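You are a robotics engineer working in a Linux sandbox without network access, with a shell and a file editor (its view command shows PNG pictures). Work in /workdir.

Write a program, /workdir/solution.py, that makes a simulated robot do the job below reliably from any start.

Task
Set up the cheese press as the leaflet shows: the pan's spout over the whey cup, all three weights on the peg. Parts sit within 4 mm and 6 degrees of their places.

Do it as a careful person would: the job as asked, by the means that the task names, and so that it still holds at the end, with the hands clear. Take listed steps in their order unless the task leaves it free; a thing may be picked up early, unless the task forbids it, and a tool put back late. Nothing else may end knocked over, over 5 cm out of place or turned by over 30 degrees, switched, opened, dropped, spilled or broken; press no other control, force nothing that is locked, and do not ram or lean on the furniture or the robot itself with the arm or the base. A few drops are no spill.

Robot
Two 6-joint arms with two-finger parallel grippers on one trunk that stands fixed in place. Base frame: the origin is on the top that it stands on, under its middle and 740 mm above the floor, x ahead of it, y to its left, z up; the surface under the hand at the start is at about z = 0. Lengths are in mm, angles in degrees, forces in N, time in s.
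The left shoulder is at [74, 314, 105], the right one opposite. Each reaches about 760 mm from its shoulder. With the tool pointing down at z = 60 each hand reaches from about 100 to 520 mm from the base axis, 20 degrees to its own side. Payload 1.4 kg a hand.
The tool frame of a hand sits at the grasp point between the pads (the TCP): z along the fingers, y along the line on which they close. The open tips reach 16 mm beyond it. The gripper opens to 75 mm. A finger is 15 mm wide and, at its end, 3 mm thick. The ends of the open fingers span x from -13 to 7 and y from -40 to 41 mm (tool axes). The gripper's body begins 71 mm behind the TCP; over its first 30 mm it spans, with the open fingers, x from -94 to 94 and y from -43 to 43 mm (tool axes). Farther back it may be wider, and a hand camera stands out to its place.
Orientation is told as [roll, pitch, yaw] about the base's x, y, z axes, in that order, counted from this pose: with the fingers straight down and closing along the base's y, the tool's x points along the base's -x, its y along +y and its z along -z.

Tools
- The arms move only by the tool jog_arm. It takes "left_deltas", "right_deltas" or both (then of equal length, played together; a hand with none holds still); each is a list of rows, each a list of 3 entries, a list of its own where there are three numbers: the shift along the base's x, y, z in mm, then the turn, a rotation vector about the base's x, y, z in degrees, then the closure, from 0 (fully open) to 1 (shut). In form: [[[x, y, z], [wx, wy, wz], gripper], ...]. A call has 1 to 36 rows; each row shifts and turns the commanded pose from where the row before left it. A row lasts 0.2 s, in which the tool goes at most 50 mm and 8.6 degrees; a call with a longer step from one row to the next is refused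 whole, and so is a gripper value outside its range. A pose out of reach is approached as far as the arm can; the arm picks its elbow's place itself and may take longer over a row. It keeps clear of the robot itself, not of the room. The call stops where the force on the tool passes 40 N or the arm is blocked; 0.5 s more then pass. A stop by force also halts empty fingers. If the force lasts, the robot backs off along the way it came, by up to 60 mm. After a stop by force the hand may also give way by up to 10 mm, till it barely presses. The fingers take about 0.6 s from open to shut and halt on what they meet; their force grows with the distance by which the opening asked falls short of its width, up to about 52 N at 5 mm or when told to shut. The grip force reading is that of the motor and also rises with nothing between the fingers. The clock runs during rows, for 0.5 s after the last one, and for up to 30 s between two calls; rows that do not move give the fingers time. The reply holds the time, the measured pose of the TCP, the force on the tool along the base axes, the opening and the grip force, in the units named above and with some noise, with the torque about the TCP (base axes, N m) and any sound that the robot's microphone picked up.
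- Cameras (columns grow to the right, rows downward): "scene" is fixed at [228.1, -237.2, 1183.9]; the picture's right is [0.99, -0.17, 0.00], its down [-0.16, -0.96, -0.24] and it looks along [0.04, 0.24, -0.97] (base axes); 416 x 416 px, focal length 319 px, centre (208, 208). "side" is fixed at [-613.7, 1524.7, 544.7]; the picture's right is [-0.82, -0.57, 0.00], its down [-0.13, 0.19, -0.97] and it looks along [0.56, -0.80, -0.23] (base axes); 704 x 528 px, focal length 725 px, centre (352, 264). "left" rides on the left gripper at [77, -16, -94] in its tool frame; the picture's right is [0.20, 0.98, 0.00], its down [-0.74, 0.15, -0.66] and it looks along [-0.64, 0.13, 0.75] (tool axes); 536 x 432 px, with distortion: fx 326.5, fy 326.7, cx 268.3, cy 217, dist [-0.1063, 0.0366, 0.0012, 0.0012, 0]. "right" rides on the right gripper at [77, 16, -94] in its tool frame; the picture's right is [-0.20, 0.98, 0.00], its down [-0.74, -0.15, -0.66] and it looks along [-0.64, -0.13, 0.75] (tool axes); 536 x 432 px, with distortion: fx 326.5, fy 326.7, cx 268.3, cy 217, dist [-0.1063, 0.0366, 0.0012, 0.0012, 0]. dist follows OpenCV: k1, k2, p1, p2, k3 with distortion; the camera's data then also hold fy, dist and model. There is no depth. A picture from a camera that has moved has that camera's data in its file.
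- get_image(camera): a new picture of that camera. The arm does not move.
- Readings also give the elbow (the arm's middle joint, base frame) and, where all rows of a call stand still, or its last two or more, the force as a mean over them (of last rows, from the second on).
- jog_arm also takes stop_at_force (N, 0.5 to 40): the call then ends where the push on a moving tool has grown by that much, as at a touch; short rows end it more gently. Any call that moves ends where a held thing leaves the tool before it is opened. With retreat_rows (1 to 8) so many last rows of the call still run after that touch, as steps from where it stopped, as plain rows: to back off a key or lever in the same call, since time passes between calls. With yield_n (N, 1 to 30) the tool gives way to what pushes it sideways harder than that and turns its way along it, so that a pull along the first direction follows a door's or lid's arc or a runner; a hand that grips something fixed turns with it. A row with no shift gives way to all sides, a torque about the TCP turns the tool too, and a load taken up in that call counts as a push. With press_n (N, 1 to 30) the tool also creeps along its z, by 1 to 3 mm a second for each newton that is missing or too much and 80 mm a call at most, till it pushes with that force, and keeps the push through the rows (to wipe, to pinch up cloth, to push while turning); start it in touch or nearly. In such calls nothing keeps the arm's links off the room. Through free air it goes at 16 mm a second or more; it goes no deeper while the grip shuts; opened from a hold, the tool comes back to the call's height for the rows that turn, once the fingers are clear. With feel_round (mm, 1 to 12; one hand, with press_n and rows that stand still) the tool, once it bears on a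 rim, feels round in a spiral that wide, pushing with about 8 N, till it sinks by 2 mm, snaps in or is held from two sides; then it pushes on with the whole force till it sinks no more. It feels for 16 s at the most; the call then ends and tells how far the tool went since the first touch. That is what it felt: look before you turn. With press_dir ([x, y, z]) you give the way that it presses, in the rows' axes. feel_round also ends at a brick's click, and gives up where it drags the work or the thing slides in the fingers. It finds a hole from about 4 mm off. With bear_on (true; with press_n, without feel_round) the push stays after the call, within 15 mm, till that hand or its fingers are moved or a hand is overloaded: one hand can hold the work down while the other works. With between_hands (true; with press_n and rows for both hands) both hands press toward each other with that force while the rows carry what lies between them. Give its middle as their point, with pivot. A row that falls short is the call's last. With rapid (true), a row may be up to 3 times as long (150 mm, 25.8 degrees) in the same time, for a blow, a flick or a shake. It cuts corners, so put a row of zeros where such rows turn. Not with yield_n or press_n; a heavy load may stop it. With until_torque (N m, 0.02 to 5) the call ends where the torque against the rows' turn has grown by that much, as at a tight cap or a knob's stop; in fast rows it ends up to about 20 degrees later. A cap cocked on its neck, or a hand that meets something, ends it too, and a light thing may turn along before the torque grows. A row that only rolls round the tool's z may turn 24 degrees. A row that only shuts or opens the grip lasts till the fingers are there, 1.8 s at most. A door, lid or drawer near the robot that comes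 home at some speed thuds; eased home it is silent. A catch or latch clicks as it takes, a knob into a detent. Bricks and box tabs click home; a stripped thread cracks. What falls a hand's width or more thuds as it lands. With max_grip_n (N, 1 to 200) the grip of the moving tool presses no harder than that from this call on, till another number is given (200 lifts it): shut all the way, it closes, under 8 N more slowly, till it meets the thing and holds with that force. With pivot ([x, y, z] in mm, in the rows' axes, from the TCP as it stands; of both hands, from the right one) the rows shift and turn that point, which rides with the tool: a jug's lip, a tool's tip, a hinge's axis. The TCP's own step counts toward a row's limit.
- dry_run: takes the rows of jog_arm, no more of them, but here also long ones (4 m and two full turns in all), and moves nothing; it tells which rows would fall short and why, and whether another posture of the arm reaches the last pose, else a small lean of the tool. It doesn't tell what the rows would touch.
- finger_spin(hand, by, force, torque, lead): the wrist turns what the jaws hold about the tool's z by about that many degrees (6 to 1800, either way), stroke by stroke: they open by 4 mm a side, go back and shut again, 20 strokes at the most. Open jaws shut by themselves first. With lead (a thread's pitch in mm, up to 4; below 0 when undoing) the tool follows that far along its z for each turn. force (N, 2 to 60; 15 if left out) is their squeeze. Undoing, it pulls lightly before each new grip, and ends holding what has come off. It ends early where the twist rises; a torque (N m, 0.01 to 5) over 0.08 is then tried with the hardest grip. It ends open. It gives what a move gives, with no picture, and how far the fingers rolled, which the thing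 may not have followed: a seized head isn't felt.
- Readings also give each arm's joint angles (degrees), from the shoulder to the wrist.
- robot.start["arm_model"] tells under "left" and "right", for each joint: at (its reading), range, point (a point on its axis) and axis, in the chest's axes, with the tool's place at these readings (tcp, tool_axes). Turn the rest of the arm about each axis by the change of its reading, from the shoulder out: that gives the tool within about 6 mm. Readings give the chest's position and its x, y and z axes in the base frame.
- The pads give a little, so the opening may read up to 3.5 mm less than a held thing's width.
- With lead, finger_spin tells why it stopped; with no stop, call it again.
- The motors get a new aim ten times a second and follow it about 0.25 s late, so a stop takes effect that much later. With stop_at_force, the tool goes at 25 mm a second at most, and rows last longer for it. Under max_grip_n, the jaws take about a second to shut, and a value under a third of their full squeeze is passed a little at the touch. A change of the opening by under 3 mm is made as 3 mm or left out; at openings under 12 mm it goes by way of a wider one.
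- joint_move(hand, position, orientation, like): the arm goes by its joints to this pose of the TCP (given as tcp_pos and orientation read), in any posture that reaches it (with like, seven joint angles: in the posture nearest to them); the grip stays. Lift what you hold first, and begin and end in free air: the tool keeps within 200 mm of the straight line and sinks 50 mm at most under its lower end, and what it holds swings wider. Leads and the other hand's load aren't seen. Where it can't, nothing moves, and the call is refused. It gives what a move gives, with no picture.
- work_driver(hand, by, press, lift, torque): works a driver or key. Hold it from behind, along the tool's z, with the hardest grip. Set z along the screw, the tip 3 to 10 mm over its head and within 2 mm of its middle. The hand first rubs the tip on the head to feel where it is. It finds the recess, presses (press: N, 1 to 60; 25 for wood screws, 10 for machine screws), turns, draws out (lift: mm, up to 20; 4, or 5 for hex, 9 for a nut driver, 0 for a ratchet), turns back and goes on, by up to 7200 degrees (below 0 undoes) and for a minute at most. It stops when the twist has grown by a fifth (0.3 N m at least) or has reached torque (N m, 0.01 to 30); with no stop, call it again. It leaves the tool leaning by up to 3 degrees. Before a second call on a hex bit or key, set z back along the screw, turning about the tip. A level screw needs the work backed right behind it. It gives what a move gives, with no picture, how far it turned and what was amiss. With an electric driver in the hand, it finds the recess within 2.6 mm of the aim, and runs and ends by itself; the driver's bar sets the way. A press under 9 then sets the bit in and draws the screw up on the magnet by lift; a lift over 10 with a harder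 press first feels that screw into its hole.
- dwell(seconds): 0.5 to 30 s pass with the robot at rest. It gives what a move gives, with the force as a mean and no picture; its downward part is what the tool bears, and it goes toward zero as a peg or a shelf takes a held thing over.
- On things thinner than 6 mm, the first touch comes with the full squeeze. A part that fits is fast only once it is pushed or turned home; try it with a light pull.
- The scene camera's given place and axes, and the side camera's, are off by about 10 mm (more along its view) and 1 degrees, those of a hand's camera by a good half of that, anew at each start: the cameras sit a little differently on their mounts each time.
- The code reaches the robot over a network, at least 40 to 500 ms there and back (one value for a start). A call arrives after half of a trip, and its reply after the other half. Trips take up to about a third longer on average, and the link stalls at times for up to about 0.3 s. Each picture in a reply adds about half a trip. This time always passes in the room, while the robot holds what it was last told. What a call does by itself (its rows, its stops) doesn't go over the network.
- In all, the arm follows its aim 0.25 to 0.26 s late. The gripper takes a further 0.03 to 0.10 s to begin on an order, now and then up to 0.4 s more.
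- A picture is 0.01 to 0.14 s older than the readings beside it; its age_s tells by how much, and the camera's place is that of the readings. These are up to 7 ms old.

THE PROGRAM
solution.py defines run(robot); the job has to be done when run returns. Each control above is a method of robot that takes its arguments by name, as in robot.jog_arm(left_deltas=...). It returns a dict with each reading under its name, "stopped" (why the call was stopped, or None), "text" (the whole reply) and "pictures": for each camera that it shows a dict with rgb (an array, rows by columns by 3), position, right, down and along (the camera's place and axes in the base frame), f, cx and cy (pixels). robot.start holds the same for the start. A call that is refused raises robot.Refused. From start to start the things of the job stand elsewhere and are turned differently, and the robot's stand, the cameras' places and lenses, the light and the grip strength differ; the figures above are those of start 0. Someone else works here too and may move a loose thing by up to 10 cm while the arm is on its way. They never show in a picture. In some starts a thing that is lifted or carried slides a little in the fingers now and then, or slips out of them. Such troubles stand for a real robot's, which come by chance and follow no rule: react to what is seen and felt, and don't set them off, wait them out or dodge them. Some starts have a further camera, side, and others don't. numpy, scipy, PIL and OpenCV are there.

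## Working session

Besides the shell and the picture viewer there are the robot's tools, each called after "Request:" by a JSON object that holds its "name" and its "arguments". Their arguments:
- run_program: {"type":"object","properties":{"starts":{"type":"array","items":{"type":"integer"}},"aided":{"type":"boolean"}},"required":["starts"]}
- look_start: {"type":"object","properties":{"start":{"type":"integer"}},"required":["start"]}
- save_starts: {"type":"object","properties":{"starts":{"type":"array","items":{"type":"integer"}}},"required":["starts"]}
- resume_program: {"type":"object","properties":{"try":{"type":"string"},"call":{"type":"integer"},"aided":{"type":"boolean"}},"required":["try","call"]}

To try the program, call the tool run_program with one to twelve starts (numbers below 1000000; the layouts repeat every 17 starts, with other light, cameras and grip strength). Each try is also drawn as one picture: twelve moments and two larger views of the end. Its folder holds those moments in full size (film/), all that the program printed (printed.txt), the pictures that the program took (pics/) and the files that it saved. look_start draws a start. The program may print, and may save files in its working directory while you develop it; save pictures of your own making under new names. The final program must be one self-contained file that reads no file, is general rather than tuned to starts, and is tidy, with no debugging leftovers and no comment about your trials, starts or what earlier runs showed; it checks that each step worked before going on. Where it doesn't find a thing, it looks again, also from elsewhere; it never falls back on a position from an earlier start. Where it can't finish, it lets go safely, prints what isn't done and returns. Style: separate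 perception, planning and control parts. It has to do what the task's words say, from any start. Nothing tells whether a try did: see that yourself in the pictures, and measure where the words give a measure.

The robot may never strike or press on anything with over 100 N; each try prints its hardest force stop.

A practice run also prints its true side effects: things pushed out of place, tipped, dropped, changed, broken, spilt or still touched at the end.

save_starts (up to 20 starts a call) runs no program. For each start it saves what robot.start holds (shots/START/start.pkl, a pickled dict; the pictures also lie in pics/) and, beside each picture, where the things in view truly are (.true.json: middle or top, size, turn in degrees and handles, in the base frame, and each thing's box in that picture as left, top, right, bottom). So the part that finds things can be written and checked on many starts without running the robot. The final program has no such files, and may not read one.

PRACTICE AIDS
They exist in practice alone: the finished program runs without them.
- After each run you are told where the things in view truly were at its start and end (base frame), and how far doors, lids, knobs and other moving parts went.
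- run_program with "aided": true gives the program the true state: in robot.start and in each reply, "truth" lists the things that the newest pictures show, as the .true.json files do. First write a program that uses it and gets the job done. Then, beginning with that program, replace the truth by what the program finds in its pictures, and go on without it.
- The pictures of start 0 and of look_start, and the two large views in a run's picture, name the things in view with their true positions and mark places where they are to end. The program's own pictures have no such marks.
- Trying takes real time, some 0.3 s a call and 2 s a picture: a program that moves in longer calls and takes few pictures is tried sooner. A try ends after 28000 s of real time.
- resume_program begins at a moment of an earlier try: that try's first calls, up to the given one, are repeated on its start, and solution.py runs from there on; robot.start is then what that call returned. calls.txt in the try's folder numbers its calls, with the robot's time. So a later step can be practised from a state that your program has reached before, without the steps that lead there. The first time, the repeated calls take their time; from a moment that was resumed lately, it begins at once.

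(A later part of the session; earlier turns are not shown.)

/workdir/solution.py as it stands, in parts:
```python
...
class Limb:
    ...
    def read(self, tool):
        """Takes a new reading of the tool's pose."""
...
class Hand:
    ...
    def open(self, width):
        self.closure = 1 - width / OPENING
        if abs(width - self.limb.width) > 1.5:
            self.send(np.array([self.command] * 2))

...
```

View /workdir/tmp/b.png

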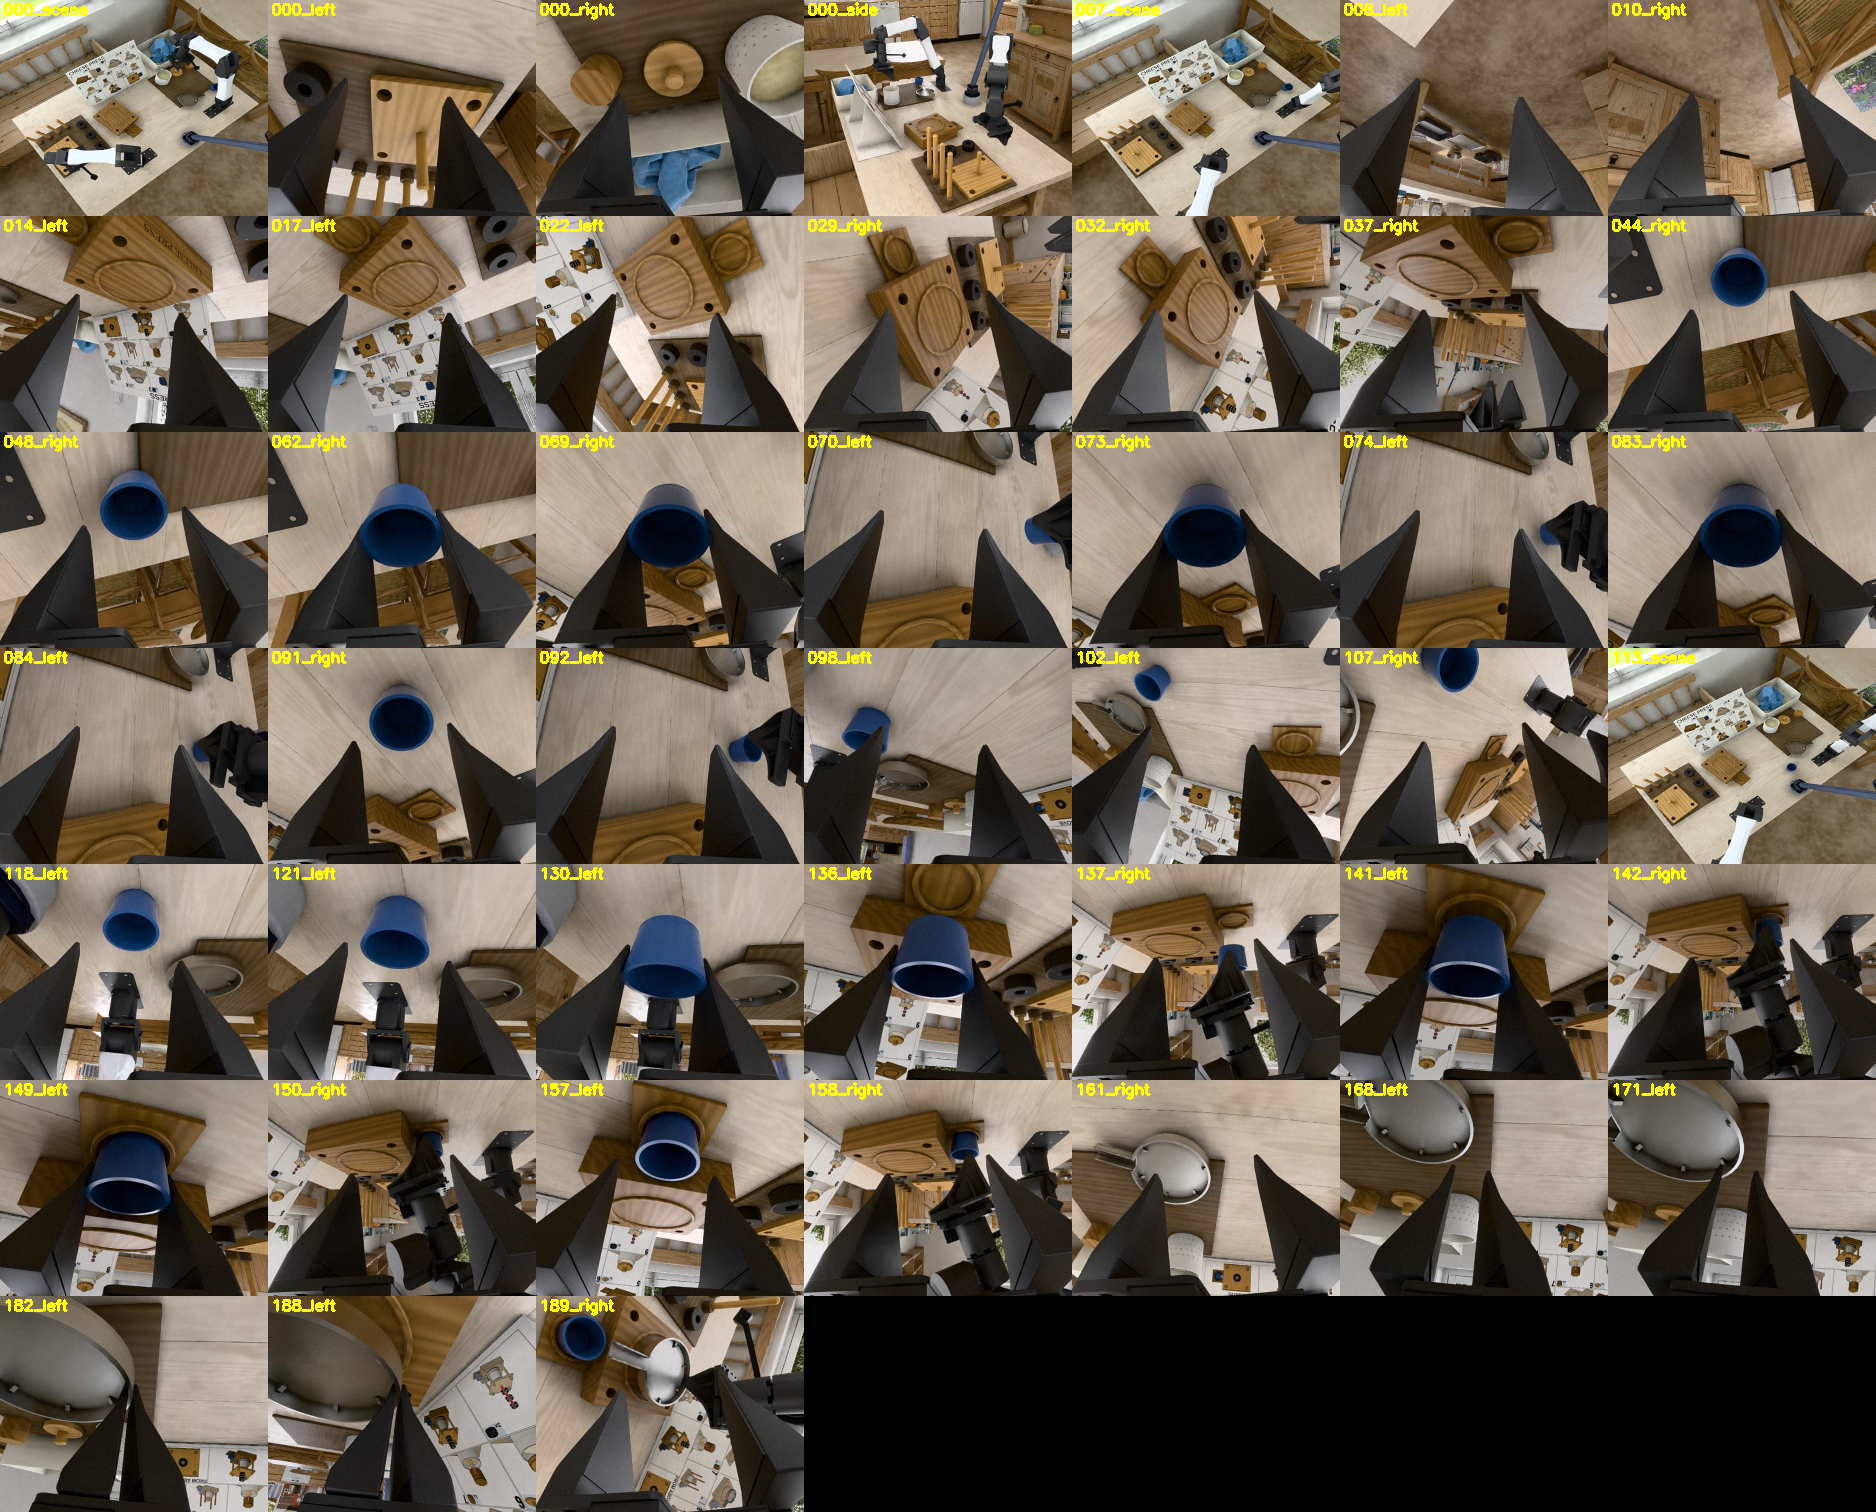

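View /workdir/tmp/c.png

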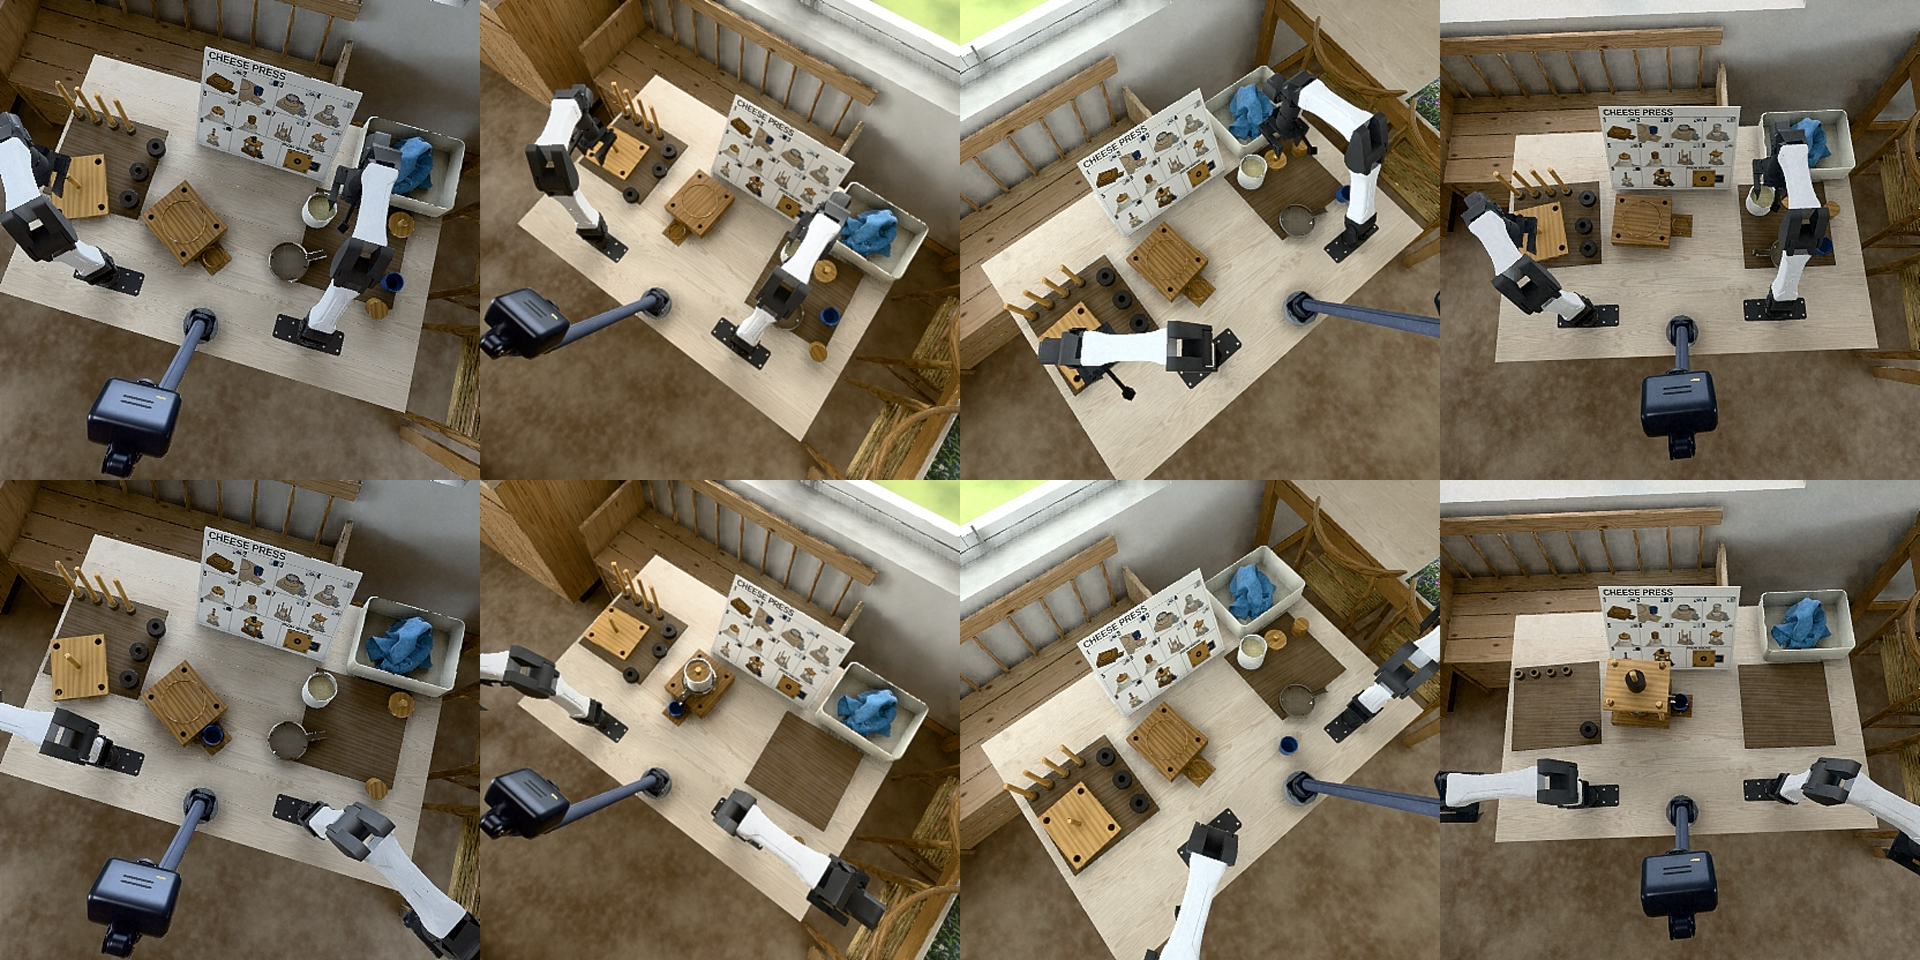

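```bash
cd /workdir && python3 -c "import ast;ast.parse(open('solution.py').read());print('parses')"; grep -n -E "open\(|pickle|imread|imwrite|np\.load|np\.save|truth|environ" solution.py | head; grep -n -E "^(import|from) " solution.py; for s in 1136 1137 1138 1139 1140 1141 1142 1143 1144 1145 1146 1152; do cmp -s solution.py runs/040_start$s/solution.py && echo -n "$s same; "; done; echo
python3 - <<'E'
import cv2,numpy as np
d='/workdir/runs/040_start1138/pics/'
ims=[cv2.resize(cv2.imread(d+f)[160:270,215:325],(480,480),interpolation=cv2.INTER_CUBIC) for f in ('007_scene.png','111_scene.png')]
ims+=[cv2.resize(cv2.imread(d+f),(595,480)) for f in ('097_right.png',)]
cv2.imwrite('/workdir/tmp/d.png',np.hstack(ims))
E
```

```text
parses
1374:    def first_open(moves):
1379:    best = first_open(direct)
1392:    moves = ranked(filter(None, (best, first_open(relays)))) or ranked(direct + relays)
1730:    def open(self, width):
1923:            self.hands[limb].open(OPENING)
2030:            hand.open(grip.opening)
2038:            hand.open(grip.opening)
2195:        hand.open(release_width(thing.kind))
2277:            hand.open(thing.kind.grip.opening)
8:from collections import namedtuple
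9:from contextlib import suppress
10:from functools import lru_cache
12:import cv2
13:import numpy as np
14:from scipy.linalg import block_diag
15:from scipy.spatial import ConvexHull, KDTree
16:from scipy.spatial.transform import Rotation
1136 same; 1137 same; 1138 same; 1139 same; 1140 same; 1141 same; 1142 same; 1143 same; 1144 same; 1145 same; 1146 same; 1152 same; 
```

View /workdir/tmp/d.png

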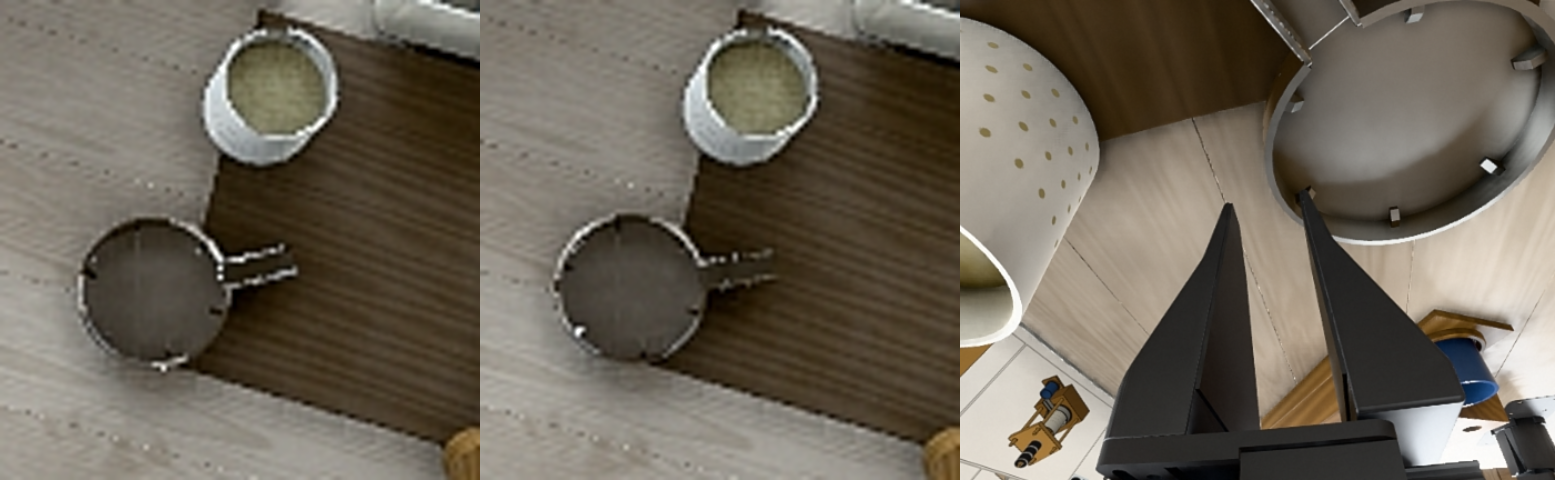

